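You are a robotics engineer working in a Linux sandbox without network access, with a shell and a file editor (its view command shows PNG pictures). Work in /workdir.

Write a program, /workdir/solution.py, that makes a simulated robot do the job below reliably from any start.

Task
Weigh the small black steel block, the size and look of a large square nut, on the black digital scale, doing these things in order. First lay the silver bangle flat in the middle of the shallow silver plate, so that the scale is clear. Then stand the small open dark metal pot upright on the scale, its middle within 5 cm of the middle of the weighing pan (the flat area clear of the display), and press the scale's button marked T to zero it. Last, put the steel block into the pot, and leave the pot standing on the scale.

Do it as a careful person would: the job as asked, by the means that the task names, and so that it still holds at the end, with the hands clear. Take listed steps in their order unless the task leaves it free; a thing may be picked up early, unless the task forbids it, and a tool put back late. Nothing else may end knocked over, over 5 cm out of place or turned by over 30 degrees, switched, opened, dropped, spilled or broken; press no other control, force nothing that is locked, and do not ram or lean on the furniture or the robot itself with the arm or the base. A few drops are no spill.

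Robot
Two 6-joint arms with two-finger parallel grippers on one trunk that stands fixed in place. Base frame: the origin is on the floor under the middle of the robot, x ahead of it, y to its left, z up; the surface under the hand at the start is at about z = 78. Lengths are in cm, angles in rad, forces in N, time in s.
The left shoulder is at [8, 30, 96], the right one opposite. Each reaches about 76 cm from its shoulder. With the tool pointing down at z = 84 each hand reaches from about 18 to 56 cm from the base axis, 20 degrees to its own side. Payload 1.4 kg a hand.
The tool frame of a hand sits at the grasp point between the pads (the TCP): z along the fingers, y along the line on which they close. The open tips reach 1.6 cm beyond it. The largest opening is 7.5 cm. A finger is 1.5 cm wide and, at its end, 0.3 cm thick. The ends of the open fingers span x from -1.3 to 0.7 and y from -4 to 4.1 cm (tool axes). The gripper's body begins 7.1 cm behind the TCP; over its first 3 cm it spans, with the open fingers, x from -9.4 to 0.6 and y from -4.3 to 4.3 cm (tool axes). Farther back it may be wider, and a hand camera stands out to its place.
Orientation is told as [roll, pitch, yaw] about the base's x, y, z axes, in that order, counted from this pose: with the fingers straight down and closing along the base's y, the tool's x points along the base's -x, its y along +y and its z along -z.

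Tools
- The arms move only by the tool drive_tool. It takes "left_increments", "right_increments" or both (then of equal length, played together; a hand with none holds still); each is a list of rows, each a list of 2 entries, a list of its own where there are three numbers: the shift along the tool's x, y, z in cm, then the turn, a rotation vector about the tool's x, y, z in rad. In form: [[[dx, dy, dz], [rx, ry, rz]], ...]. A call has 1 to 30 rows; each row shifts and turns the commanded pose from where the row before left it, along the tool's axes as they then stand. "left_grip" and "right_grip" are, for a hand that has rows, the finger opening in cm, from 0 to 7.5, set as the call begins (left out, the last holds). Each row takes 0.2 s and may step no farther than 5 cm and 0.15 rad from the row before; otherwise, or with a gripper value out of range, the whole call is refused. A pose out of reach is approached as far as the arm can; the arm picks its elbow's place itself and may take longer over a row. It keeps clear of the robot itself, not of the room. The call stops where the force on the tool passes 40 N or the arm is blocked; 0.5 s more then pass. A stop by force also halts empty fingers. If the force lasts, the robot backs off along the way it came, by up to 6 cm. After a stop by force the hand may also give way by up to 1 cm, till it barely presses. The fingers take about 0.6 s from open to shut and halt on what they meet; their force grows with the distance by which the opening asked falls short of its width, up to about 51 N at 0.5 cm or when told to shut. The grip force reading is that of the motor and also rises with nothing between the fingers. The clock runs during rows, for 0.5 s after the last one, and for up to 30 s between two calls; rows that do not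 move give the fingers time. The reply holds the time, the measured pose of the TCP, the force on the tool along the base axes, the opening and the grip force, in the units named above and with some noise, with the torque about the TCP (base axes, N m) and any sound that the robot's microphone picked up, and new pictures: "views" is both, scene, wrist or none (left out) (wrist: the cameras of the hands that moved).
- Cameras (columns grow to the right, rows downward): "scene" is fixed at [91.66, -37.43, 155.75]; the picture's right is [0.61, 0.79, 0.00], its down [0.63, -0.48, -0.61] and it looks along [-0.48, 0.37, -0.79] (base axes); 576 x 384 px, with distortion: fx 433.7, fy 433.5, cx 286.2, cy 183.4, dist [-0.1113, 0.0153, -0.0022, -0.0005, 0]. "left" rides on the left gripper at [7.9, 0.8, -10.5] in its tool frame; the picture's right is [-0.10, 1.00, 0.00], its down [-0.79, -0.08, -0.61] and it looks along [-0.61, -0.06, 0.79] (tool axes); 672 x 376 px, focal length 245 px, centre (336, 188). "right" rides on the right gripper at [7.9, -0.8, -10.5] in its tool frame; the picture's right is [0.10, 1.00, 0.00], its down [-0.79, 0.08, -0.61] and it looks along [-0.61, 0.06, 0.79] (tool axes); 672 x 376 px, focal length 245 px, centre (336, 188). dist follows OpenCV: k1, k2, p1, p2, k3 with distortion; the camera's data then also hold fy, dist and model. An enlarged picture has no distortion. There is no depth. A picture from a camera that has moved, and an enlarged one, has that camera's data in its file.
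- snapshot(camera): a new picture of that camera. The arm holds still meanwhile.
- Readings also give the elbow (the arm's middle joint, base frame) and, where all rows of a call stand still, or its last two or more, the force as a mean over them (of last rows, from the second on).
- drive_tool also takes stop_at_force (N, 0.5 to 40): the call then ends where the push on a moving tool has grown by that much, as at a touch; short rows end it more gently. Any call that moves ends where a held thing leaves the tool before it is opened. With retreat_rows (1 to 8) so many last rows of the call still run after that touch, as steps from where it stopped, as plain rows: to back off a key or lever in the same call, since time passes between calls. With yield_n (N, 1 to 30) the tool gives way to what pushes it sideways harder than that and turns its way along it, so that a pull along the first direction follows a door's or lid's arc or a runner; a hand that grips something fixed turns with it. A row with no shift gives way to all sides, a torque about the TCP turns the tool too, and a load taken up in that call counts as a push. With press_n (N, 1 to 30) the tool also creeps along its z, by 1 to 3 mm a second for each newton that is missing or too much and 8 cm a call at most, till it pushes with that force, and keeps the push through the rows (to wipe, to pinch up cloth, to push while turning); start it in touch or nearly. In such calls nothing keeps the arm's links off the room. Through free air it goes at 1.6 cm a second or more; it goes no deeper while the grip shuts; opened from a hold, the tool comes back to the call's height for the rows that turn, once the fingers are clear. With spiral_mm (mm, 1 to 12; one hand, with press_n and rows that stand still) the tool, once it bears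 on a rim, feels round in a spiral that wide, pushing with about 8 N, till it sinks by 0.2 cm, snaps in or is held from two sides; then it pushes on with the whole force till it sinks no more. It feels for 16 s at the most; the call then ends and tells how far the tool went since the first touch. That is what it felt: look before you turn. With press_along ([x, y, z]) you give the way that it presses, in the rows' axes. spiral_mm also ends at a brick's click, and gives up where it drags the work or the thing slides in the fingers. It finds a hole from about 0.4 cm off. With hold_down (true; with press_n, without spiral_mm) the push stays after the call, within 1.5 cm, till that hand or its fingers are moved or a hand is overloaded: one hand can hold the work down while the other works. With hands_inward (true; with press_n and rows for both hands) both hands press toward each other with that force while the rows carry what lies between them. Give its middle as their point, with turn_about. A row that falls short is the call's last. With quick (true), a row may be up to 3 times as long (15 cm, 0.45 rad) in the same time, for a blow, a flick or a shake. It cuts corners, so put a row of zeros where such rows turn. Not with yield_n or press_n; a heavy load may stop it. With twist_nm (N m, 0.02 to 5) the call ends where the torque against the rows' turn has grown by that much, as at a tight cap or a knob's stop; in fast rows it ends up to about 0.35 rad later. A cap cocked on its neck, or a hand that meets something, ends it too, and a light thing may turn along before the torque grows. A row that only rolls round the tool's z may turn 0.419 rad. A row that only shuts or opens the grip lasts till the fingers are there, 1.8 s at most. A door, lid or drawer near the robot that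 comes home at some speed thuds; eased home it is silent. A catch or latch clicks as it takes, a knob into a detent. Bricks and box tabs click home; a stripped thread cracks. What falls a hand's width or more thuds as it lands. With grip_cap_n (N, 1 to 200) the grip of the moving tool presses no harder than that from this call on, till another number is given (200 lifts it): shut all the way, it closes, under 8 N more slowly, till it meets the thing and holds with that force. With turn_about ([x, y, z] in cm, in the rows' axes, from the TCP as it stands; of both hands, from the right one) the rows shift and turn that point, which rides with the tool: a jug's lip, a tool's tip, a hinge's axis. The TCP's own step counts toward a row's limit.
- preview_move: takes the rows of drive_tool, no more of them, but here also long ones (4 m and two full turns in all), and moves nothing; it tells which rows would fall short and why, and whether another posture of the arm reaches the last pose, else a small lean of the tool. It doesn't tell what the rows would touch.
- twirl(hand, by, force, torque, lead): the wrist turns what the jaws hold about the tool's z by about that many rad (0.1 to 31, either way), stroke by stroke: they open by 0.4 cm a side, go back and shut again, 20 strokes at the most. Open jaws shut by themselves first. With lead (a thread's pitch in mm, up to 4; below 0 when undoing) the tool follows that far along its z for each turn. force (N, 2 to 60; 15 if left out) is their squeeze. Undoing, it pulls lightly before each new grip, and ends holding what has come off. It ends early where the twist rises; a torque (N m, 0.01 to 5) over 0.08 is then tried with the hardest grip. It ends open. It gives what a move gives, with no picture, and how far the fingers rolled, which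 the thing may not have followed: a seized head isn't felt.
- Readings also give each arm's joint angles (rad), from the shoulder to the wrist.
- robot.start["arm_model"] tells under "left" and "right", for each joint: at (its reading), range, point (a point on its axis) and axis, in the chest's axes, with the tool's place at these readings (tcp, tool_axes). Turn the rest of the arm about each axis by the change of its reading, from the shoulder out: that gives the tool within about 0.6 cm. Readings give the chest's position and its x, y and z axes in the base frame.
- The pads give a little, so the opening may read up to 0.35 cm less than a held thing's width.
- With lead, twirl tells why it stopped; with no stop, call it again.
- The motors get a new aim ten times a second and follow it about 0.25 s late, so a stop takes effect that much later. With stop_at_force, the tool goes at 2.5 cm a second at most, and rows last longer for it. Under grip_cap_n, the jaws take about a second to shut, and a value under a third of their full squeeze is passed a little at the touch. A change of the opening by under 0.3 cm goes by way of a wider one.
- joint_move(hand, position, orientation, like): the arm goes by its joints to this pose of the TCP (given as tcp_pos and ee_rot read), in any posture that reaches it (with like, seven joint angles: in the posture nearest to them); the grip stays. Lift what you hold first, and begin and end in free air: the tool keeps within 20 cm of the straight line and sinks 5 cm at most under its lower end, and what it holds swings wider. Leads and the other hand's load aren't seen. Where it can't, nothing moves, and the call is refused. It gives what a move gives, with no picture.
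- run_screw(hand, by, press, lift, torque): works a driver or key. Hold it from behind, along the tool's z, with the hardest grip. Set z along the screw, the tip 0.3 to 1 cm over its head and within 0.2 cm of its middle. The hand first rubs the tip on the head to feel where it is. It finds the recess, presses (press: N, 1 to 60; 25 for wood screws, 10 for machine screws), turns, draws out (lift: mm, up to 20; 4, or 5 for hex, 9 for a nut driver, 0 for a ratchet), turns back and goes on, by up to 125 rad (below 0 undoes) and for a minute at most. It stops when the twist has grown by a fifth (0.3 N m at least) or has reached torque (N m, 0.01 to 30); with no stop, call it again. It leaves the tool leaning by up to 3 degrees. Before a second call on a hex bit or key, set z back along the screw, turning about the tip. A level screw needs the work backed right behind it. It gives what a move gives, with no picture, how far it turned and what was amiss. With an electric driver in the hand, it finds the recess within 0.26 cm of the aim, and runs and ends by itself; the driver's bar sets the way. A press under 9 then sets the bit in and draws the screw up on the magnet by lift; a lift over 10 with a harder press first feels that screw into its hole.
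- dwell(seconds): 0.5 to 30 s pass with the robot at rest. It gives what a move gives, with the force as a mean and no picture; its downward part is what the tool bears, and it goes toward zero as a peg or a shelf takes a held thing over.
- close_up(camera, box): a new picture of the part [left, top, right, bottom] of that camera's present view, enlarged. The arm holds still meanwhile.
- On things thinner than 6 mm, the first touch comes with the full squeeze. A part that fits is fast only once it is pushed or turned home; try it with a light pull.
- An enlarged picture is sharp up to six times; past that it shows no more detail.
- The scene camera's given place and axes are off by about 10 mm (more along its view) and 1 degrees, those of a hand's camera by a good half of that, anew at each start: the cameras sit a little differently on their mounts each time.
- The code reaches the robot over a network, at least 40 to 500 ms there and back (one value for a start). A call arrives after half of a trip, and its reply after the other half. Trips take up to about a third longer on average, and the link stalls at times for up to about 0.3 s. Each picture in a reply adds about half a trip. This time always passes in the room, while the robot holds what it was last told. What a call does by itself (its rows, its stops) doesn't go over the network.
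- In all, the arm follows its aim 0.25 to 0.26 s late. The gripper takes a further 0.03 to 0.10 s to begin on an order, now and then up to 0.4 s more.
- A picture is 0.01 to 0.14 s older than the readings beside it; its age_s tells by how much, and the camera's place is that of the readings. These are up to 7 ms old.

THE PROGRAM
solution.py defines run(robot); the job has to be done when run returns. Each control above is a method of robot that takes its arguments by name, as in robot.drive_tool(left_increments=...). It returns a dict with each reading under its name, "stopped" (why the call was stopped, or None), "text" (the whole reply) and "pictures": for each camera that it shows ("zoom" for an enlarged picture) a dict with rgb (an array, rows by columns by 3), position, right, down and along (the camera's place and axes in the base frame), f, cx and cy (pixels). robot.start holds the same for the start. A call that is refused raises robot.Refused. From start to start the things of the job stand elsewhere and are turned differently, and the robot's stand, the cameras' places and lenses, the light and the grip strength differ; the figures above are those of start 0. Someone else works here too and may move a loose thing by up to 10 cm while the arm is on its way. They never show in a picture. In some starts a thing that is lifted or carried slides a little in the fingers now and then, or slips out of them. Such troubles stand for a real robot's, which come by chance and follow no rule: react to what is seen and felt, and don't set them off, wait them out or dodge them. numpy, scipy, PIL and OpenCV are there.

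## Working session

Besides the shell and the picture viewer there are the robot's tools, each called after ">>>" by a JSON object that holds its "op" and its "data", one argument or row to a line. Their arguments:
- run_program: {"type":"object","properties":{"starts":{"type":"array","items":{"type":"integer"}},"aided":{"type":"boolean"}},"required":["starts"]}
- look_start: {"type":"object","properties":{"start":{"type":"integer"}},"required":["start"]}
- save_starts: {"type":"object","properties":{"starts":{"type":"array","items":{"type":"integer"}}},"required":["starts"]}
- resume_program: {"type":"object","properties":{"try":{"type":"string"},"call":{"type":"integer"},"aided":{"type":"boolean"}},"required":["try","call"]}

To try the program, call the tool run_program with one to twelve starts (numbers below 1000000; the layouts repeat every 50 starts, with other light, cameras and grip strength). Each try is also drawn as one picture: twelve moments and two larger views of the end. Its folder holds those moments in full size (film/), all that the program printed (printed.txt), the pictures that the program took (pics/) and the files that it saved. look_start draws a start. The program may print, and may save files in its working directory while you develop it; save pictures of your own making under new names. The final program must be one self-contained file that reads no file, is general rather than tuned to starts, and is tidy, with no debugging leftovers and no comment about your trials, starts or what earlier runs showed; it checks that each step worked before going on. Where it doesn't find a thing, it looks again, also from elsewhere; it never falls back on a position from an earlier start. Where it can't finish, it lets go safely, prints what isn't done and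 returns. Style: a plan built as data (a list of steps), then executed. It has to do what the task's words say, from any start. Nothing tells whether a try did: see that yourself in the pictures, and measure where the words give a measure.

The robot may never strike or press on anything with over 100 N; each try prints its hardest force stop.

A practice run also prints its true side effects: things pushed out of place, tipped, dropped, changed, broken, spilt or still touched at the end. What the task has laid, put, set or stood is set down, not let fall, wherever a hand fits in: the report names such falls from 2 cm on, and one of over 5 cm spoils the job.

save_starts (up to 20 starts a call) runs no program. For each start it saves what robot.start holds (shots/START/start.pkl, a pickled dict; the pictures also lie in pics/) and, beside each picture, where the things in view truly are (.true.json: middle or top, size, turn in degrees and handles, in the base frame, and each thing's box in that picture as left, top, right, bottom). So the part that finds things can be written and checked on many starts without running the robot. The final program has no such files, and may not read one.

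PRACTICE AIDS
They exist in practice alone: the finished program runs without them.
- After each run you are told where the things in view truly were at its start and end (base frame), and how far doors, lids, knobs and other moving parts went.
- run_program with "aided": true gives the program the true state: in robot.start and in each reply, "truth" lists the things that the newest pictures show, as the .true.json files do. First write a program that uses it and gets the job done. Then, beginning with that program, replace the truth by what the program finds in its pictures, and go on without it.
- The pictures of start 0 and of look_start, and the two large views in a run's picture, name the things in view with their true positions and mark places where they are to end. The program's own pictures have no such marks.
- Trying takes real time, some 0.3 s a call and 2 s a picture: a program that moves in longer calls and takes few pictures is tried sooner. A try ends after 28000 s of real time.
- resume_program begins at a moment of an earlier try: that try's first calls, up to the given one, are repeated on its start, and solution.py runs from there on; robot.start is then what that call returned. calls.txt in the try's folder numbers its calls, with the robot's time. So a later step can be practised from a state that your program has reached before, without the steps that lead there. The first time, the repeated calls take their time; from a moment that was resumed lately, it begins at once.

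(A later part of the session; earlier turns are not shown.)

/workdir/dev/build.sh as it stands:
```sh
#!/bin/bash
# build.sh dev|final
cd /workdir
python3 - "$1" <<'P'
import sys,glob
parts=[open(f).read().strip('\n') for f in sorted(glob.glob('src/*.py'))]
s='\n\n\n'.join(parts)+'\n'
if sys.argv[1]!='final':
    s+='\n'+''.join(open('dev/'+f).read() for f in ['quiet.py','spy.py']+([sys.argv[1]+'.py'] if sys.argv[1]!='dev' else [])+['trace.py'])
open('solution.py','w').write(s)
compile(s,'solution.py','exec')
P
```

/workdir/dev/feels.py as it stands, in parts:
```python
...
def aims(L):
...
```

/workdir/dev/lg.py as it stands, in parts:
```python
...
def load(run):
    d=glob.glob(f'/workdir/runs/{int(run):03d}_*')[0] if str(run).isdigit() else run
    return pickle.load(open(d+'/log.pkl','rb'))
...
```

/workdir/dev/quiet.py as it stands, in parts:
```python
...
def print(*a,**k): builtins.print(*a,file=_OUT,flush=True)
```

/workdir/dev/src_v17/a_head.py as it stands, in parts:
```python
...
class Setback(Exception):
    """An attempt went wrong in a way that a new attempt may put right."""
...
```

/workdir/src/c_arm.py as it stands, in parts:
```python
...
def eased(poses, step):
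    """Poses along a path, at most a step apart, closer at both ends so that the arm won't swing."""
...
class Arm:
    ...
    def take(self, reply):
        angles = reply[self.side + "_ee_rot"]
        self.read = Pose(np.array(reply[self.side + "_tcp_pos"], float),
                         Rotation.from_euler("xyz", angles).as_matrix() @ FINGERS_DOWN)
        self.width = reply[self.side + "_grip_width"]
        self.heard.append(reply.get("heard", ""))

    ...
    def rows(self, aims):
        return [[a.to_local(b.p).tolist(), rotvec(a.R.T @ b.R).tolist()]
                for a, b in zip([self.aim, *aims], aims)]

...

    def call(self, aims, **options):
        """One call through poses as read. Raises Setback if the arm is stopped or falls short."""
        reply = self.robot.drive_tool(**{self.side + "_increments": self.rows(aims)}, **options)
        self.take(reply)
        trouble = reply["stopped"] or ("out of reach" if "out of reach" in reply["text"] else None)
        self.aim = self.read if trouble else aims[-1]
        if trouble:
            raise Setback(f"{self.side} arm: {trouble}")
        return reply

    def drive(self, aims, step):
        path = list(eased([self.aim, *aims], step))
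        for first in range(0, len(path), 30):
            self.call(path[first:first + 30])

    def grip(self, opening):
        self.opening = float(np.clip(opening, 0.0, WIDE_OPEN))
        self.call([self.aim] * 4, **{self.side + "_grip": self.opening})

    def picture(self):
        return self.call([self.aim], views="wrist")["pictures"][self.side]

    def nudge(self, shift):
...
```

View /workdir/runs/017_start27/film.png

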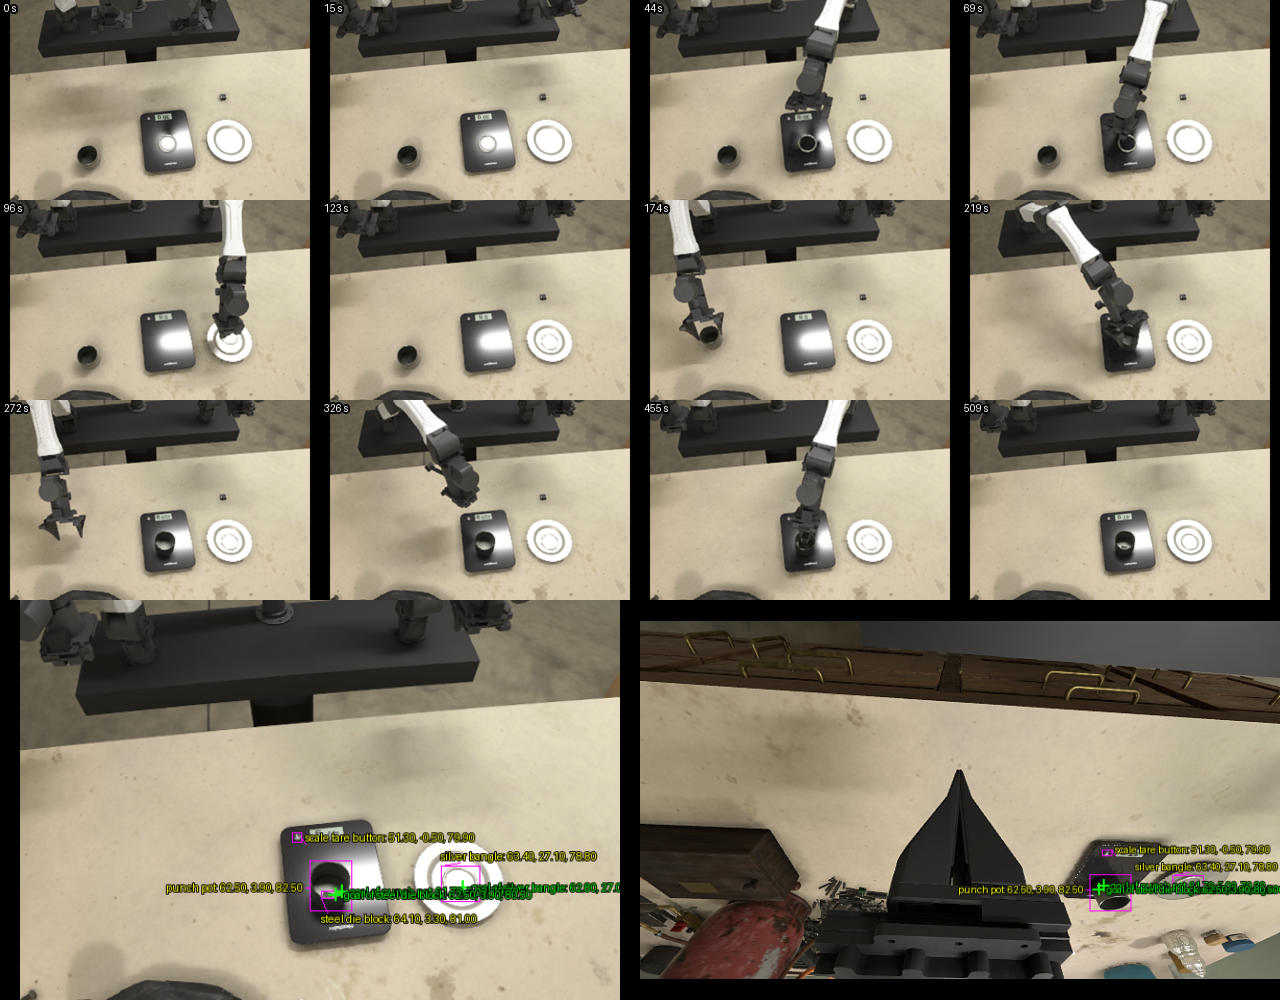

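```bash
cd /workdir && cp solution.py dev/solution_run017.py && cat dev/quiet.py dev/spy.py dev/trace.py dev/lg.py dev/sum.sh && dev/build.sh dev
```

```text
import builtins
_OUT=open('out.txt','w')
def print(*a,**k): builtins.print(*a,file=_OUT,flush=True)
import pickle
class Spy:
    def __init__(s,robot):
        s.r=robot;s.start=robot.start;s.Refused=robot.Refused;s.log=[];s.tag='start';s.last=robot.start;s.note('start',{},robot.start)
    def note(s,name,k,r):
        e={a:b for a,b in r.items() if a not in('pictures',)}
        e['pictures']={c:{**p,'rgb':cv2.imencode('.png',p['rgb'])[1]} for c,p in (r.get('pictures') or {}).items()}
        if 'time_s' in r and 'left_tcp_pos' in r: s.last=r
        s.log.append(dict(call=name,args=k,tag=s.tag,reply=e,state={a:b for a,b in s.last.items() if a.startswith(('left_','right_','time'))}))
        if r.get('stopped'): print('  [stop %d]'%(len(s.log)-1),r['stopped'])
        for l in r['text'].split('\n'):
            if 'out of reach' in l or 'sound' in l or 'heard' in l: print('  [%d]'%(len(s.log)-1),l)
    def __getattr__(s,name):
        def f(**k):
            r=getattr(s.r,name)(**k);s.note(name,k,r);return r
        return f
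    def save(s): pickle.dump(s.log,open('log.pkl','wb'))


# ---- dev tracing (not part of the final program)
import traceback, time as _time
np.set_printoptions(precision=2, suppress=True, linewidth=200)
_NAMES={'scale':'scale','bangle':'silver bangle','plate':'silver offering plate','pot':'punch pot','block':'steel die block'}
_HALF={'scale':.9,'bangle':.42,'plate':.8,'pot':2.75,'block':.8}
_T={};_S={}
def _truth(r):
    T={t['name']:t for t in r.get('truth') or []}
    for n,m in _NAMES.items():
        if m in T:
            t=T[m];P=np.array(t['centre'])-_HALF[n]*UP
            a=_S.get('job') and [a for a in _S['job'].arms if a.load and a.load.name==n]
            if n in _T and not a and (np.linalg.norm(P-_T[n])>.3 or t['tilt']>4) and (_T.get(n+'t')!=t['tilt'] or np.linalg.norm(P-_T[n])>.3): print('   true',n,_T[n],'->',P,'tilt',t['tilt'])
            _T[n]=P;_T[n+'t']=t['tilt']
_note=Spy.note
def _n(s,name,k,r): _note(s,name,k,r);_truth(r)
Spy.note=_n
_search=search
def search(view,name,things,around,radius,doubt=Doubt(),count=3,upset=False):
    t=_time.process_time();M=_search(view,name,things,around,radius,doubt,count,upset);spy=_S['spy']
    i=max(k for k,e in enumerate(spy.log) if e['reply']['pictures'])
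    spy.log[i].setdefault('seen',[]).append(dict(name=name,eye=(view.eye.p,view.eye.R),hidden=cv2.imencode('.png',view.hidden)[1],things={k:(v.p,v.R) for k,v in things.items()},around=around,radius=radius,doubt=(doubt.height,doubt.slant,doubt.pivot),best=M and (M[0].apparent.p,M[0].apparent.R,M[0].merit),true=dict(_T)))
    if not M: print('  [%d] %s nothing'%(i,name));return M
    m=M[0];o=max([q.merit for q in M if apart(q.pose.p,m.pose.p)>.8]+[0])
    print('  [%d] %-6s %-6s m%.2f v%.2f n%.2f'%(i,list(spy.log[i]['reply']['pictures'])[0],name,m.merit,m.visible,o),'err' if name in _T else 'at',(m.pose.p-_T.get(name,0)),('lift %.2f slant %s'%(m.lift,np.degrees(m.slant[:2]).round(1))) if doubt.pivot is not None else '',('UP %.0f %.0fs'%(np.degrees(m.pose.tilt),_time.process_time()-t)) if upset else '','MISS' if m.merit<SHAPES[name].enough else '')
    return M
_feel=Arm.feel
def _f(a,goal,beyond,way=-UP):
    r=_feel(a,goal,beyond,way);print('  [%d] feel'%(len(_S['spy'].log)-1),r,a.pose.p-goal.p,'rise %.2f'%a.rise);return r
Arm.feel=_f
_grip=Arm.grip
def _g(a,o):
    _grip(a,o)
    if o==0 and a.width>.1: print('  [%d] grip'%(len(_S['spy'].log)-1),a.side,a.width,'tilt %.0f'%np.degrees(np.pi-a.pose.tilt),'r %.0f'%apart(a.pose.p,a.base))
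Arm.grip=_g
_mm=Bench.measure_mount
def _m(b,a):
    n=len(_S['spy'].log);_mm(b,a);print('  mount',a.side,a.camera.p,'calls',len(_S['spy'].log)-n)
Bench.measure_mount=_m
_sz=shows_zero
def shows_zero(v,s):
    r=_sz(v,s);print('  zero?',r);return r
_init=Job.__init__
def _i(j,r): _init(j,r);_S['job']=j
Job.__init__=_i
_run=run
def run(robot):
    spy=_S['spy']=Spy(robot)
    try: _run(spy)
    except Exception: print(traceback.format_exc())
    finally: print('calls',len(spy.log),'time',spy.last.get('time_s'));spy.save()
import pickle,sys,glob,cv2,numpy as np
def load(run):
    d=glob.glob(f'/workdir/runs/{int(run):03d}_*')[0] if str(run).isdigit() else run
    return pickle.load(open(d+'/log.pkl','rb'))
def pic(e):
    c,p=list(e['reply']['pictures'].items())[0]
    return {**p,'rgb':cv2.imdecode(p['rgb'],1)}
def montage(ims,path,cols=3,w=560):
    h=int(w*0.6);rows=(len(ims)+cols-1)//cols;W=np.zeros((rows*h,cols*w,3),np.uint8)
    for j,(im,t) in enumerate(ims):
        s=min(w/im.shape[1],h/im.shape[0]);im=cv2.resize(im,None,fx=s,fy=s,interpolation=cv2.INTER_AREA if s<1 else cv2.INTER_CUBIC)[:h,:w].copy()
        cv2.putText(im,t,(4,14),0,.5,(255,0,0),1);W[j//cols*h:j//cols*h+im.shape[0],j%cols*w:j%cols*w+im.shape[1]]=im
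    cv2.imwrite(path,W[...,::-1])
if __name__=='__main__':
    L=load(sys.argv[2]);np.set_printoptions(precision=2,suppress=True)
    if sys.argv[1]=='calls':
        for i in range(int(sys.argv[3]),min(len(L),int(sys.argv[4]))):
            e=L[i];r=e['reply'];hs=[h for h in('left','right') if h+'_increments' in e['args']]
            if hs and e['call']=='drive_tool':
                h=hs[0];rows=e['args'][h+'_increments']
                print(i,h[0],r['time_s'],len(rows),'sum',np.sum([x[0] for x in rows],0),'p',r[h+'_tcp_pos'],'F',r[h+'_force'],'w',r[h+'_grip_width'],r[h+'_grip_force'],r['stopped'] or '',r.get('heard',''))
            else: print(i,e['call'],str(e['args'])[:60],r['text'][:150] if e['call']=='preview_move' else '')
    else:
        sel=sys.argv[3:]
        montage([(pic(e)['rgb'],f"{i} {e['tag']}") for i,e in enumerate(L) if e['reply']['pictures'] and i and (not sel or e['tag'] in sel or str(i) in sel)],'/workdir/dev/w.png')
#!/bin/bash
# sum.sh RUN [pattern]
for d in $(ls -d /workdir/runs/$(printf %03d $1)_* | sort -V); do echo "== $(basename $d) $(tail -1 $d/out.txt) steps $(grep -c ^Step $d/out.txt) miss $(grep -c MISS $d/out.txt) $(grep -E '^Done|^Not' $d/out.txt | cut -c1-60)"; grep -E "Setback|stop|reach|Error|thud${2:+|$2}" $d/out.txt | cut -c1-130 | head -${3:-8}; done
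```

>>> {"op": "run_program", "data": {
  "starts": [27],
  "aided": true
}}

```text
start 27: the program ran to its end; ended at 456 s after 280 calls; force stops 0; side effects: none; picture: runs/018_start27/film.png
truly, at the start (base frame, cm): silver bangle middle [61.7, 5.0, 80.1], turned -90.0 degrees; silver plate top [62.8, 27.0, 78.5], turned -10.0 degrees; punch pot middle [64.1, -21.5, 80.7], turned -108.0 degrees; scale pan top [61.7, 5.0, 79.8], turned -90.0 degrees; scale tare button middle [51.3, -0.5, 79.9], slid to -0.0 (shut 0.0, open 0.2); steel die block middle [44.9, 29.3, 78.8], turned -94.0 degrees; scale middle [59.9, 5.0, 78.9], turned -90.0 degrees; middle left upper drawer middle [42.7, -7.5, 63.7], slid to 0.0 (shut 0.0, open 34.0); silver offering plate middle [62.8, 27.0, 78.8], turned -10.0 degrees
truly, at the end (base frame, cm): silver bangle middle [63.4, 27.0, 78.8], turned -50.0 degrees; silver plate top [62.8, 26.9, 78.5], turned -10.0 degrees; punch pot middle [62.2, 6.1, 82.5], turned -85.0 degrees; scale pan top [61.7, 5.0, 79.8], turned -90.0 degrees; scale tare button middle [51.3, -0.5, 79.9], slid to -0.0 (shut 0.0, open 0.2); steel die block middle [63.4, 5.8, 81.0], turned -105.0 degrees
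truly, parts that move: scale tare button slides from 0 (shut) to 2 (open) mm: -0 at the start, -0 to 2 on the way, -0 at the end; middle left upper drawer slides from 0 (shut) to 340 (open) mm: 0 at the start, 0 to 0 on the way, 0 at the end; far left upper drawer slides from 0 (shut) to 340 (open) mm: 0 at the start, 0 to 0 on the way, 0 at the end; middle left lower drawer slides from 0 (shut) to 340 (open) mm: 0 at the start, 0 to 0 on the way, 0 at the end; far left lower drawer slides from 0 (shut) to 340 (open) mm: 0 at the start, 0 to 0 on the way, 0 at the end
```

```bash
cd /workdir && cat runs/018_start27/out.txt | cut -c1-150; python3 - <<'P'
import sys;sys.path.insert(0,'dev')
import lg,glob,collections
# where does "out of reach" occur in all dev logs of the later runs, and in what kind of call
for d in sorted(glob.glob('runs/01[1-8]_*')):
    try: L=lg.load(d)
    except Exception: continue
    for i,e in enumerate(L):
        t=e['reply'].get('text','')
        if e['call']=='drive_tool' and 'out of reach' in t:
            print(d,i,[k for k in e['args']],len(e['args'].get('left_increments') or e['args'].get('right_increments')),[l for l in t.split('\n') if 'out of reach' in l][0][:260])
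P
```

```text
  [3] scene  scale  m0.73 v1.00 n0.39 err [-1.01 -1.18  0.  ]   
  [4] zoom   scale  m0.94 v1.00 n0.45 err [-0.   -1.14  0.  ]   
  [5] scene  plate  m0.99 v1.00 n0.49 err [-0.23 -1.18  0.  ]   
  [6] zoom   plate  m0.94 v1.00 n0.25 err [-0.23 -1.15  0.  ]   
  [7] scene  pot    m0.80 v1.00 n0.51 err [ 0.63 -1.12  0.05]   
  [8] zoom   pot    m0.68 v1.00 n0.49 err [ 0.7  -1.14  0.05]   
  [9] scene  bangle m0.46 v1.00 n0.39 err [ 0.09 -1.87  0.12]   MISS
  [10] zoom   bangle m0.52 v1.00 n0.39 err [ 0.05 -1.28  0.12]   
  [11] scene  block  m0.97 v1.00 n0.60 err [-0.47 -1.49  0.  ]   
  [12] zoom   block  m0.93 v1.00 n0.43 err [-0.43 -1.47  0.  ]   
Step: lay the bangle flat in the middle of the plate
  mount left [  8.32   0.77 -11.  ] calls 3
  [18] left   scale  m0.93 v0.84 n0.59 err [ 0.37 -0.32  0.  ] lift -0.29 slant [0.8 0.6]  
  [22] left   scale  m0.93 v0.79 n0.51 err [ 0.59 -0.06  0.  ] lift 0.13 slant [ 0.1 -0.4]  
  [22] left   bangle m0.81 v1.00 n0.22 err [ 0.59 -0.11  0.12] lift 0.04 slant [-0. -0.]  
  [32] left   scale  m0.93 v0.62 n0.54 err [ 0.58 -0.17  0.  ] lift 0.02 slant [ 0.1 -0.1]  
  [32] left   bangle m0.80 v1.00 n0.21 err [ 0.58 -0.21  0.12] lift 0.02 slant [-0. -0.]  
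  [49] feel True [ 0.07 -0.03  0.13] rise 0.08
   true bangle [61.7   5.   79.68] -> [61.5   4.7  79.78] tilt 0
  [50] grip left 0.57 tilt 38 r 60
  [51] left   bangle m0.79 v0.82 n0.00 err [0.42 0.03 0.02] lift -0.05 slant [-0.  0.]  
  [58] left   plate  m0.74 v0.88 n0.47 err [0.39 0.26 0.  ] lift -0.42 slant [ 0.9 -0.4]  
  [58] left   plate  m0.74 v0.88 n0.45 err [0.39 0.26 0.  ] lift -0.42 slant [ 0.9 -0.4]  
  [71] feel True [ 0.46 -0.07  0.27] rise 0.43
  [75] zoom   scale  m0.94 v1.00 n0.46 err [ 0.41 -0.33  0.  ]   
  [76] zoom   plate  m0.94 v1.00 n0.31 err [ 0.13 -0.33  0.  ]   
  [77] zoom   pot    m0.68 v1.00 n0.44 err [ 1.09 -0.3   0.05]   
  [78] zoom   bangle m0.91 v1.00 n0.00 err [ 0.09 -0.25  0.12]   
  [79] zoom   block  m0.94 v1.00 n0.42 err [-0.04 -0.68  0.  ]   
Step: stand the pot on the middle of the weighing pan
  mount right [  7.89  -0.67 -10.8 ] calls 3
  [85] right  scale  m0.91 v0.97 n0.53 err [-0.08  0.95  0.  ] lift 0.36 slant [ 0.1 -1.8]  
  [89] right  pot    m0.86 v1.00 n0.52 err [0.41 0.13 0.05] lift 0.19 slant [-0.9  1.1]  
  [93] right  pot    m0.82 v1.00 n0.47 err [0.19 0.31 0.05] lift -0.12 slant [-0.2  0.2]  
  [111] feel False [-0.09 -0.02 -0.22] rise -0.43
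  [112] grip right 6.57 tilt 48 r 58
  [113] right  pot    m0.85 v0.56 n0.00 err [ 0.15  0.24 -0.05] lift -0.01 slant [ 1. -0.]  
  [122] right  scale  m0.86 v0.39 n0.49 err [0.02 0.76 0.  ] lift 0.30 slant [ 0.2 -1.3]  
  [150] feel True [0.36 0.25 0.39] rise -0.72
  [154] zoom   scale  m0.94 v1.00 n0.46 err [ 0.4  -0.33  0.  ]   
  [155] zoom   plate  m0.95 v1.00 n0.29 err [ 0.12 -0.32  0.  ]   
  [156] zoom   pot    m0.55 v1.00 n0.38 err [ 0.14 -0.25  0.05]   
  [157] zoom   bangle m0.91 v1.00 n0.16 err [ 0.08 -0.25  0.12]   
  [158] zoom   block  m0.94 v1.00 n0.43 err [-0.04 -0.68  0.  ]   
Step: press T to zero the scale
  [163] right  scale  m0.86 v0.74 n0.42 err [-0.18  1.01  0.  ] lift -0.46 slant [0.1 0.7]  
  [167] right  scale  m0.84 v0.69 n0.59 err [-0.1   1.15  0.  ] lift -0.08 slant [ 0.2 -0.4]  
  [176] heard: click
  [180] feel True [-0.    0.01 -0.01] rise -0.19
  [183] right  scale  m0.84 v0.71 n0.41 err [0.07 0.86 0.  ]   
  zero? True
  [185] zoom   scale  m0.94 v1.00 n0.46 err [ 0.41 -0.32  0.  ]   
  [186] zoom   plate  m0.94 v1.00 n0.28 err [ 0.13 -0.33  0.  ]   
  [187] zoom   pot    m0.41 v1.00 n0.37 err [ 0.44 -0.23  0.05]   MISS
  [188] scene  pot    m0.53 v1.00 n0.48 err [ 0.28 -0.21  0.05]   
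  [189] zoom   pot    m0.54 v1.00 n0.38 err [ 0.14 -0.22  0.05]   
  [190] zoom   bangle m0.91 v1.00 n0.15 err [ 0.09 -0.26  0.12]   
  [191] zoom   block  m0.94 v1.00 n0.42 err [-0.04 -0.68  0.  ]   
Step: put the steel block into the pot
  [196] left   block  m0.75 v1.00 n0.44 err [-0.03 -0.35  0.  ] lift 0.06 slant [ 0. -0.]  
  [196] left   block  m0.75 v1.00 n0.44 err [-0.03 -0.35  0.  ] lift 0.06 slant [ 0. -0.]  
  [199] left   block  m0.76 v1.00 n0.44 err [-0.15  0.06  0.  ] lift -0.06 slant [-0. -0.]  
  [199] left   block  m0.76 v1.00 n0.44 err [-0.15  0.06  0.  ] lift -0.06 slant [-0. -0.]  
  [213] feel True [ 0.08 -0.03  0.34] rise 0.43
  [217] left   block  m0.69 v1.00 n0.00 err [-0.2   0.43  0.  ] lift 0.00 slant [0. 0.]  
  [219] grip left 2.11 tilt 18 r 38
  [225] left   scale  m0.67 v0.29 n0.64 err [0.41 0.   0.  ] lift -0.13 slant [-0.3  0.9]  
  [225] left   scale  m0.67 v0.29 n0.39 err [0.41 0.01 0.  ] lift -0.14 slant [-0.4  0.9]  
  [225] left   pot    m0.74 v0.90 n0.21 err [ 0.37 -0.02  0.05] lift 0.20 slant [-0.4 -0.7]  
  [225] left   pot    m0.74 v0.90 n0.35 err [ 0.37 -0.02  0.05] lift 0.20 slant [-0.4 -0.7]  
  [256] feel True [ 0.41 -0.08  0.46] rise 0.03
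  [269] zoom   scale  m0.95 v1.00 n0.46 err [ 0.41 -0.33  0.  ]   
  [270] zoom   plate  m0.94 v1.00 n0.30 err [ 0.13 -0.33  0.  ]   
  [271] zoom   pot    m0.50 v1.00 n0.36 err [ 0.44 -0.2   0.05]   MISS
  [272] scene  pot    m0.56 v1.00 n0.48 err [ 0.35 -0.2   0.05]   
  [273] zoom   pot    m0.46 v1.00 n0.40 err [ 0.45 -0.21  0.05]   MISS
  [274] zoom   pot    m0.44 v1.00 n0.37 err [ 3.1  19.07 -1.75]   MISS
  [277] left   scale  m0.92 v0.56 n0.80 err [ 0.3  -0.15  0.  ] lift -0.26 slant [0.1 1.1]  
  [277] left   pot    m0.69 v0.89 n0.28 err [ 0.24 -0.15  0.05] lift 0.17 slant [-0.4 -0.5]  
  [277] left   pot    m0.69 v0.89 n0.30 err [ 0.25 -0.15  0.05] lift 0.17 slant [-0.4 -0.5]  
  [279] zoom   bangle m0.91 v1.00 n0.16 err [ 0.09 -0.26  0.12]   
  [280] zoom   scale  m0.96 v1.00 n0.46 err [ 0.33 -0.32  0.  ]   
  zero? False
Done: the block is in the pot on the zeroed scale.
calls 281 time 455.0
```

```bash
cd /workdir && cat > solution.py <<'P'
def run(robot):
    print(robot.start["text"])
    print({k: v for k, v in robot.start.items() if k not in ("pictures", "arm_model", "text")})
P
```

```text
(no output)
```

>>> {"op": "resume_program", "data": {
  "try": "017_start27",
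  "call": 144
}}

```text
start 27: the program ran to its end; ended at 240 s after 0 calls; force stops 0; side effects: none; picture: runs/019_start27/film.png
truly, at the start (base frame, cm): silver bangle middle [61.7, 5.0, 80.1], turned -90.0 degrees; silver plate top [62.8, 27.0, 78.5], turned -10.0 degrees; punch pot middle [64.1, -21.5, 80.7], turned -108.0 degrees; scale pan top [61.7, 5.0, 79.8], turned -90.0 degrees; scale tare button middle [51.3, -0.5, 79.9], slid to -0.0 (shut 0.0, open 0.2); steel die block middle [44.9, 29.3, 78.8], turned -94.0 degrees; scale middle [59.9, 5.0, 78.9], turned -90.0 degrees; middle left upper drawer middle [42.7, -7.5, 63.7], slid to 0.0 (shut 0.0, open 34.0); silver offering plate middle [62.8, 27.0, 78.8], turned -10.0 degrees
truly, at the end (base frame, cm): silver bangle middle [63.4, 27.1, 78.8], turned -49.0 degrees; silver plate top [62.8, 26.9, 78.5], turned -10.0 degrees; punch pot middle [62.3, 6.0, 82.5], turned -81.0 degrees; scale pan top [61.7, 5.0, 79.8], turned -90.0 degrees; scale tare button middle [51.3, -0.5, 79.9], slid to -0.0 (shut 0.0, open 0.2); steel die block middle [44.9, 29.3, 78.8], turned -94.0 degrees; scale middle [59.9, 5.0, 78.9], turned -90.0 degrees; silver offering plate middle [62.8, 26.9, 78.8], turned -10.0 degrees; middle left upper drawer middle [42.7, -7.5, 63.7], slid to 0.0 (shut 0.0, open 34.0); tracing punch middle [86.6, -26.5, 85.1], turned -67.0 degrees; middle left lower drawer middle [42.7, -7.5, 50.0], slid to 0.0 (shut 0.0, open 34.0)
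truly, parts that move: scale tare button slides from 0 (shut) to 2 (open) mm: -0 at the start, -0 to -0 on the way, -0 at the end; middle left upper drawer slides from 0 (shut) to 340 (open) mm: 0 at the start, 0 to 0 on the way, 0 at the end; far left upper drawer slides from 0 (shut) to 340 (open) mm: 0 at the start, 0 to 0 on the way, 0 at the end; middle left lower drawer slides from 0 (shut) to 340 (open) mm: 0 at the start, 0 to 0 on the way, 0 at the end; far left lower drawer slides from 0 (shut) to 340 (open) mm: 0 at the start, 0 to 0 on the way, 0 at the end
time_s: 239.9
left_tcp_pos: [22.11, 33.99, 100.74]
left_ee_rot: [0.026, -0.007, -0.01]
left_force: [1.0, 0.0, -0.4]
left_mean force: [0.55, -0.12, 0.12]
left_torque: [0.03, -0.02, 0.02]
left_grip_width: 1.85
left_grip_force: 0.0
left_joint angles: [-0.169, -0.246, 0.0, 1.93, 1.447, 1.595, -0.182]
left_elbow: [1.77, 29.28, 121.58]
right_tcp_pos: [61.69, 5.93, 84.5]
right_ee_rot: [-0.037, -0.979, 0.595]
right_force: [0.6, -0.2, 0.0]
right_mean force: [0.27, -0.01, 0.56]
right_torque: [0.05, 0.0, -0.01]
right_grip_width: 7.52
right_grip_force: 0.1
right_joint angles: [0.579, 1.042, 0.0, 1.082, 0.038, 1.595, -0.009]
right_elbow: [26.58, -16.11, 109.17]
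right joints allow a turn about the tool's z of: [2.094, -2.094]
chest position: [0.01, 0.0, 95.99]
chest axes: [[1.0, 0.0, 0.0], [0.0, 1.0, 0.0], [0.0, 0.0, 1.0]]
{'stopped': None, 'time_s': 239.9, 'left_tcp_pos': [22.11, 33.99, 100.74], 'left_ee_rot': [0.026, -0.007, -0.01], 'left_force': [1.0, 0.0, -0.4], 'left_mean force': [0.55, -0.12, 0.12], 'left_torque': [0.03, -0.02, 0.02], 'left_grip_width': 1.85, 'left_grip_force': 0.0, 'left_joint angles': [-0.169, -0.246, 0.0, 1.93, 1.447, 1.595, -0.182], 'left_elbow': [1.77, 29.28, 121.58], 'right_tcp_pos': [61.69, 5.93, 84.5], 'right_ee_rot': [-0.037, -0.979, 0.595], 'right_force': [0.6, -0.2, 0.0], 'right_mean force': [0.27, -0.01, 0.56], 'right_torque': [0.05, 0.0, -0.01], 'right_grip_width': 7.52, 'right_grip_force': 0.1, 'right_joint angles': [0.579, 1.042, 0.0, 1.082, 0.038, 1.595, -0.009], 'right_elbow': [26.58, -16.11, 109.17], "right joints allow a turn about the tool's z of": [2.094, -2.094], 'chest position': [0.01, 0.0, 95.99], 'chest axes': [[1.0, 0.0, 0.0], [0.0, 1.0, 0.0], [0.0, 0.0, 1.0]]}
```

```bash
cd /workdir && dev/build.sh final && md5sum solution.py dev/solution_run017.py
python3 - <<'P'
import sys;sys.path.insert(0,'/workdir/dev')
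import lg,glob,pickle
S=pickle.load(open(sorted(glob.glob('/workdir/shots/*/start.pkl'))[0],'rb'))
print(S['arm_model']['right']['range'])
for d in sorted(glob.glob('/workdir/runs/0[01]*')):
    try: L=lg.load(d)
    except Exception: continue
    for i,e in enumerate(L):
        t=e['reply'].get('text','')
        if e['call']=='drive_tool' and 'out of reach' in t:
            print(d[-14:],i,[k for k in e['args']],len(e['args'].get('left_increments') or e['args'].get('right_increments')),[l for l in t.split('\n') if 'out of reach' in l][0][:330])
P
python3 dev/lg.py calls runs/018_start27 143 156; ls runs/017_start27/pics runs/017_start27/film | head -70 | tr '\n' ' '
```

```text
d9c8885596ab2f86e3a7787ff6035b89  solution.py
d9c8885596ab2f86e3a7787ff6035b89  dev/solution_run017.py
[[-2.58309, 3.01942], [-1.53589, 2.05949], [0.0, 0.0], [0.03491, 3.05433], [-1.53589, 1.53589], [0.03491, 3.10669], [-2.05949, 2.05949]]
143 r 239.4 2 sum [0.34 0.01 0.04] p [61.69, 5.75, 84.25] F [6.4, 4.3, 1.3] w 6.57 56.3  
144 r 240.6 2 sum [0.33 0.01 0.05] p [61.69, 5.74, 84.25] F [5.8, 3.6, 1.3] w 6.57 56.6  
145 r 241.7 2 sum [0.33 0.01 0.05] p [61.64, 5.79, 84.24] F [1.3, 1.5, 1.6] w 6.57 56.9  
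146 r 242.9 2 sum [ 0.33 -0.01  0.06] p [61.65, 5.7, 84.23] F [-1.1, -0.4, 2.5] w 6.57 57.0  
147 r 244.1 2 sum [0.32 0.02 0.07] p [61.67, 5.78, 84.26] F [6.2, 4.8, 3.3] w 6.57 57.3  
148 r 245.3 2 sum [0.24 0.01 0.17] p [61.69, 5.76, 84.24] F [1.8, 0.2, 2.7] w 6.57 56.8  
149 r 246.5 2 sum [0.24 0.01 0.17] p [61.75, 5.76, 84.22] F [3.3, 1.8, 2.2] w 6.57 56.9  
150 r 248.1 4 sum [-0.55 -0.02 -0.39] p [61.72, 5.8, 84.26] F [2.9, 1.0, 0.4] w 6.57 57.0  
151 r 250.7 4 sum [0. 0. 0.] p [61.72, 5.82, 84.34] F [0.5, 0.3, -0.4] w 7.53 0.2  
152 r 253.9 12 sum [-5.85 -0.17 -4.19] p [60.84, 5.28, 88.8] F [-1.9, -1.7, -2.2] w 7.53 0.1  
153 r 260.1 27 sum [ 34.54 -24.97 -34.08] p [22.3, -33.85, 102.1] F [0.8, 1.0, 0.8] w 7.53 0.1  
154 close_up {'camera': 'scene', 'box': [165, 173, 445, 360]} 
155 close_up {'camera': 'scene', 'box': [278, 177, 559, 364]} 
runs/017_start27/film: 00_0s.png 01_15s.png 02_44s.png 03_69s.png 04_96s.png 05_123s.png 06_174s.png 07_219s.png 08_272s.png 09_326s.png 10_455s.png 11_509s.png  runs/017_start27/pics: 000_left.json 000_left.png 000_right.json 000_right.png 000_scene.json 000_scene.png 004_scene.json 004_scene.png 005_zoom.json 005_zoom.png 007_scene.json 007_scene.png 008_zoom.json 008_zoom.png 009_scene.json 009_scene.png 010_zoom.json 010_zoom.png 011_scene.json 011_scene.png 012_zoom.json 012_zoom.png 013_scene.json 013_scene.png 014_zoom.json 014_zoom.png 020_left.json 020_left.png 023_left.json 023_left.png 028_left.json 028_left.png 033_left.json 033_left.png 051_left.json 051_left.png 060_left.json 060_left.png 081_zoom.json 081_zoom.png 082_zoom.json 082_zoom.png 084_zoom.json 084_zoom.png 085_zoom.json 085_zoom.png 086_zoom.json 086_zoom.png 091_right.json 091_right.png 094_right.json 094_right.png 099_right.json 099_right.png 102_right.json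 Traceback (most recent call last):
  File "<stdin>", line 9, in <module>
TypeError: tuple indices must be integers or slices, not str
```

```bash
cd /workdir && python3 - <<'P'
import sys;sys.path.insert(0,'/workdir/dev')
import lg,glob,pickle
n=0
for d in sorted(glob.glob('/workdir/runs/0[01]*')):
    try: L=lg.load(d)
    except Exception: continue
    for i,e in enumerate(L):
        if not isinstance(e,dict): break
        t=e['reply'].get('text','')
        if e['call']=='drive_tool':
            n+=1
            if 'out of reach' in t:
                print(d[-14:],i,[k for k in e['args']],len(e['args'].get('left_increments') or e['args'].get('right_increments')),[l for l in t.split('\n') if 'out of reach' in l][0][:400])
print(n,'drive calls')
P
```

```text
uns/005_start1 19 ['left_increments'] 24 left hand out of reach, approached as far as the arm can: row 14 (row 14: the arm is stretched; short by 1.4 cm and 0.0 rad)
uns/005_start1 20 ['left_increments'] 12 left hand out of reach, approached as far as the arm can: row 2 (row 2: the arm is stretched; short by 0.8 cm and 0.0 rad)
uns/005_start1 21 ['left_increments'] 12 left hand out of reach, approached as far as the arm can: row 2 (row 2: the arm is stretched; short by 0.6 cm and 0.0 rad)
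uns/005_start1 22 ['left_increments'] 12 left hand out of reach, approached as far as the arm can: row 2 (row 2: the arm is stretched; short by 0.9 cm and 0.0 rad)
uns/005_start1 23 ['left_increments'] 12 left hand out of reach, approached as far as the arm can: row 2 (row 2: the arm is stretched; short by 0.8 cm and 0.0 rad)
uns/005_start1 24 ['left_increments'] 12 left hand out of reach, approached as far as the arm can: row 2 (row 2: the arm is stretched; short by 0.8 cm and 0.0 rad)
uns/005_start1 25 ['left_increments'] 12 left hand out of reach, approached as far as the arm can: row 2 (row 2: the arm is stretched; short by 0.8 cm and 0.0 rad)
uns/005_start1 26 ['left_increments'] 11 left hand out of reach, approached as far as the arm can: row 2 (row 2: the arm is stretched; short by 0.9 cm and 0.0 rad)
uns/005_start1 30 ['left_increments'] 12 left hand out of reach, approached as far as the arm can: row 4 (row 4: the arm is stretched; short by 1.6 cm and 0.017 rad)
uns/005_start5 81 ['right_increments'] 8 right hand out of reach, approached as far as the arm can: row 2 (row 2: the arm would meet the robot's body; short by 0.6 cm and 0.0 rad)
uns/005_start5 82 ['right_increments'] 8 right hand out of reach, approached as far as the arm can: row 1 (row 1: the arm would meet the robot's body; short by 0.4 cm and 0.0 rad)
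uns/005_start5 83 ['right_increments'] 8 right hand out of reach, approached as far as the arm can: row 1 (row 1: the arm would meet the robot's body; short by 0.4 cm and 0.0 rad)
uns/005_start5 84 ['right_increments'] 8 right hand out of reach, approached as far as the arm can: row 1 (row 1: the arm would meet the robot's body; short by 0.4 cm and 0.0 rad)
uns/006_start3 33 ['left_increments'] 13 left hand out of reach, approached as far as the arm can: row 4 (row 4: the arm is stretched; short by 0.8 cm and 0.0 rad)
uns/006_start3 50 ['left_increments'] 13 left hand out of reach, approached as far as the arm can: row 4 (row 4: the arm is stretched; short by 1.6 cm and 0.017 rad)
uns/006_start3 67 ['left_increments'] 13 left hand out of reach, approached as far as the arm can: row 4 (row 4: the arm is stretched; short by 1.7 cm and 0.0 rad)
uns/006_start3 90 ['left_increments'] 13 left hand out of reach, approached as far as the arm can: row 4 (row 4: the arm is stretched; short by 1.8 cm and 0.017 rad)
uns/006_start3 107 ['left_increments'] 13 left hand out of reach, approached as far as the arm can: row 4 (row 4: the arm is stretched; short by 1.8 cm and 0.0 rad)
uns/006_start3 138 ['left_increments'] 13 left hand out of reach, approached as far as the arm can: row 4 (row 4: the arm is stretched; short by 2.0 cm and 0.017 rad)
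ns/007_start13 102 ['right_increments'] 4 right hand out of reach, approached as far as the arm can: row 1 (row 1: the arm would meet the robot's body; short by 0.4 cm and 0.0 rad)
uns/008_start5 167 ['left_increments'] 10 left hand out of reach, approached as far as the arm can: row 5 (row 5: the arm would meet the robot's body; short by 0.7 cm and 0.0 rad)
20018 drive calls
```

```bash
cd /workdir && cp -r src dev/src_run017 && python3 - <<'P'
p='src/c_arm.py';s=open(p).read()
old=s[s.index('    def call(self, aims, **options):'):s.index('    def grip(self, opening):')]
new='''    def call(self, aims, **options):
        """One call through poses as read. Returns the reply, and why it ended early if it did."""
        reply = self.robot.drive_tool(**{self.side + "_increments": self.rows(aims)}, **options)
        self.take(reply)
        trouble = reply["stopped"] or ("out of reach" if "out of reach" in reply["text"] else None)
        self.aim = self.read if trouble else aims[-1]
        return reply, trouble

    def drive(self, aims, step):
        path = list(eased([self.aim, *aims], step))
        for first in range(0, len(path), 30):
            _, trouble = self.call(path[first:first + 30])
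            if trouble:
                raise Setback(f"{self.side} arm: {trouble}")

'''
s=s.replace(old,new)
old='''        return self.call([self.aim], views="wrist")["pictures"][self.side]
'''
new='''        reply, _ = self.call([self.aim], views="wrist")
        return reply["pictures"][self.side]
'''
assert old in s
s=s.replace(old,new)
open(p,'w').write(s)
P
grep -n "\.call(" src/*.py dev/exp*.py dev/trace.py; dev/build.sh dev
python3 - <<'P'
import cv2,numpy as np,glob
ims=[]
for n in range(20,32):
    d=f'/workdir/runs/017_start{n}'
    z=sorted(glob.glob(d+'/pics/*_zoom.png'))[-1]
    im=cv2.imread(z);im=cv2.resize(im,(480,320),interpolation=cv2.INTER_AREA)
    cv2.putText(im,str(n),(4,16),0,.6,(0,0,255),2);ims.append(im)
W=np.vstack([np.hstack(ims[r*3:r*3+3]) for r in range(4)])
cv2.imwrite('/workdir/dev/end017.png',W)
P
```

```text
src/c_arm.py:125:            _, trouble = self.call(path[first:first + 30])
src/c_arm.py:131:        self.call([self.aim] * 4, **{self.side + "_grip": self.opening})
src/c_arm.py:134:        reply, _ = self.call([self.aim], views="wrist")
```

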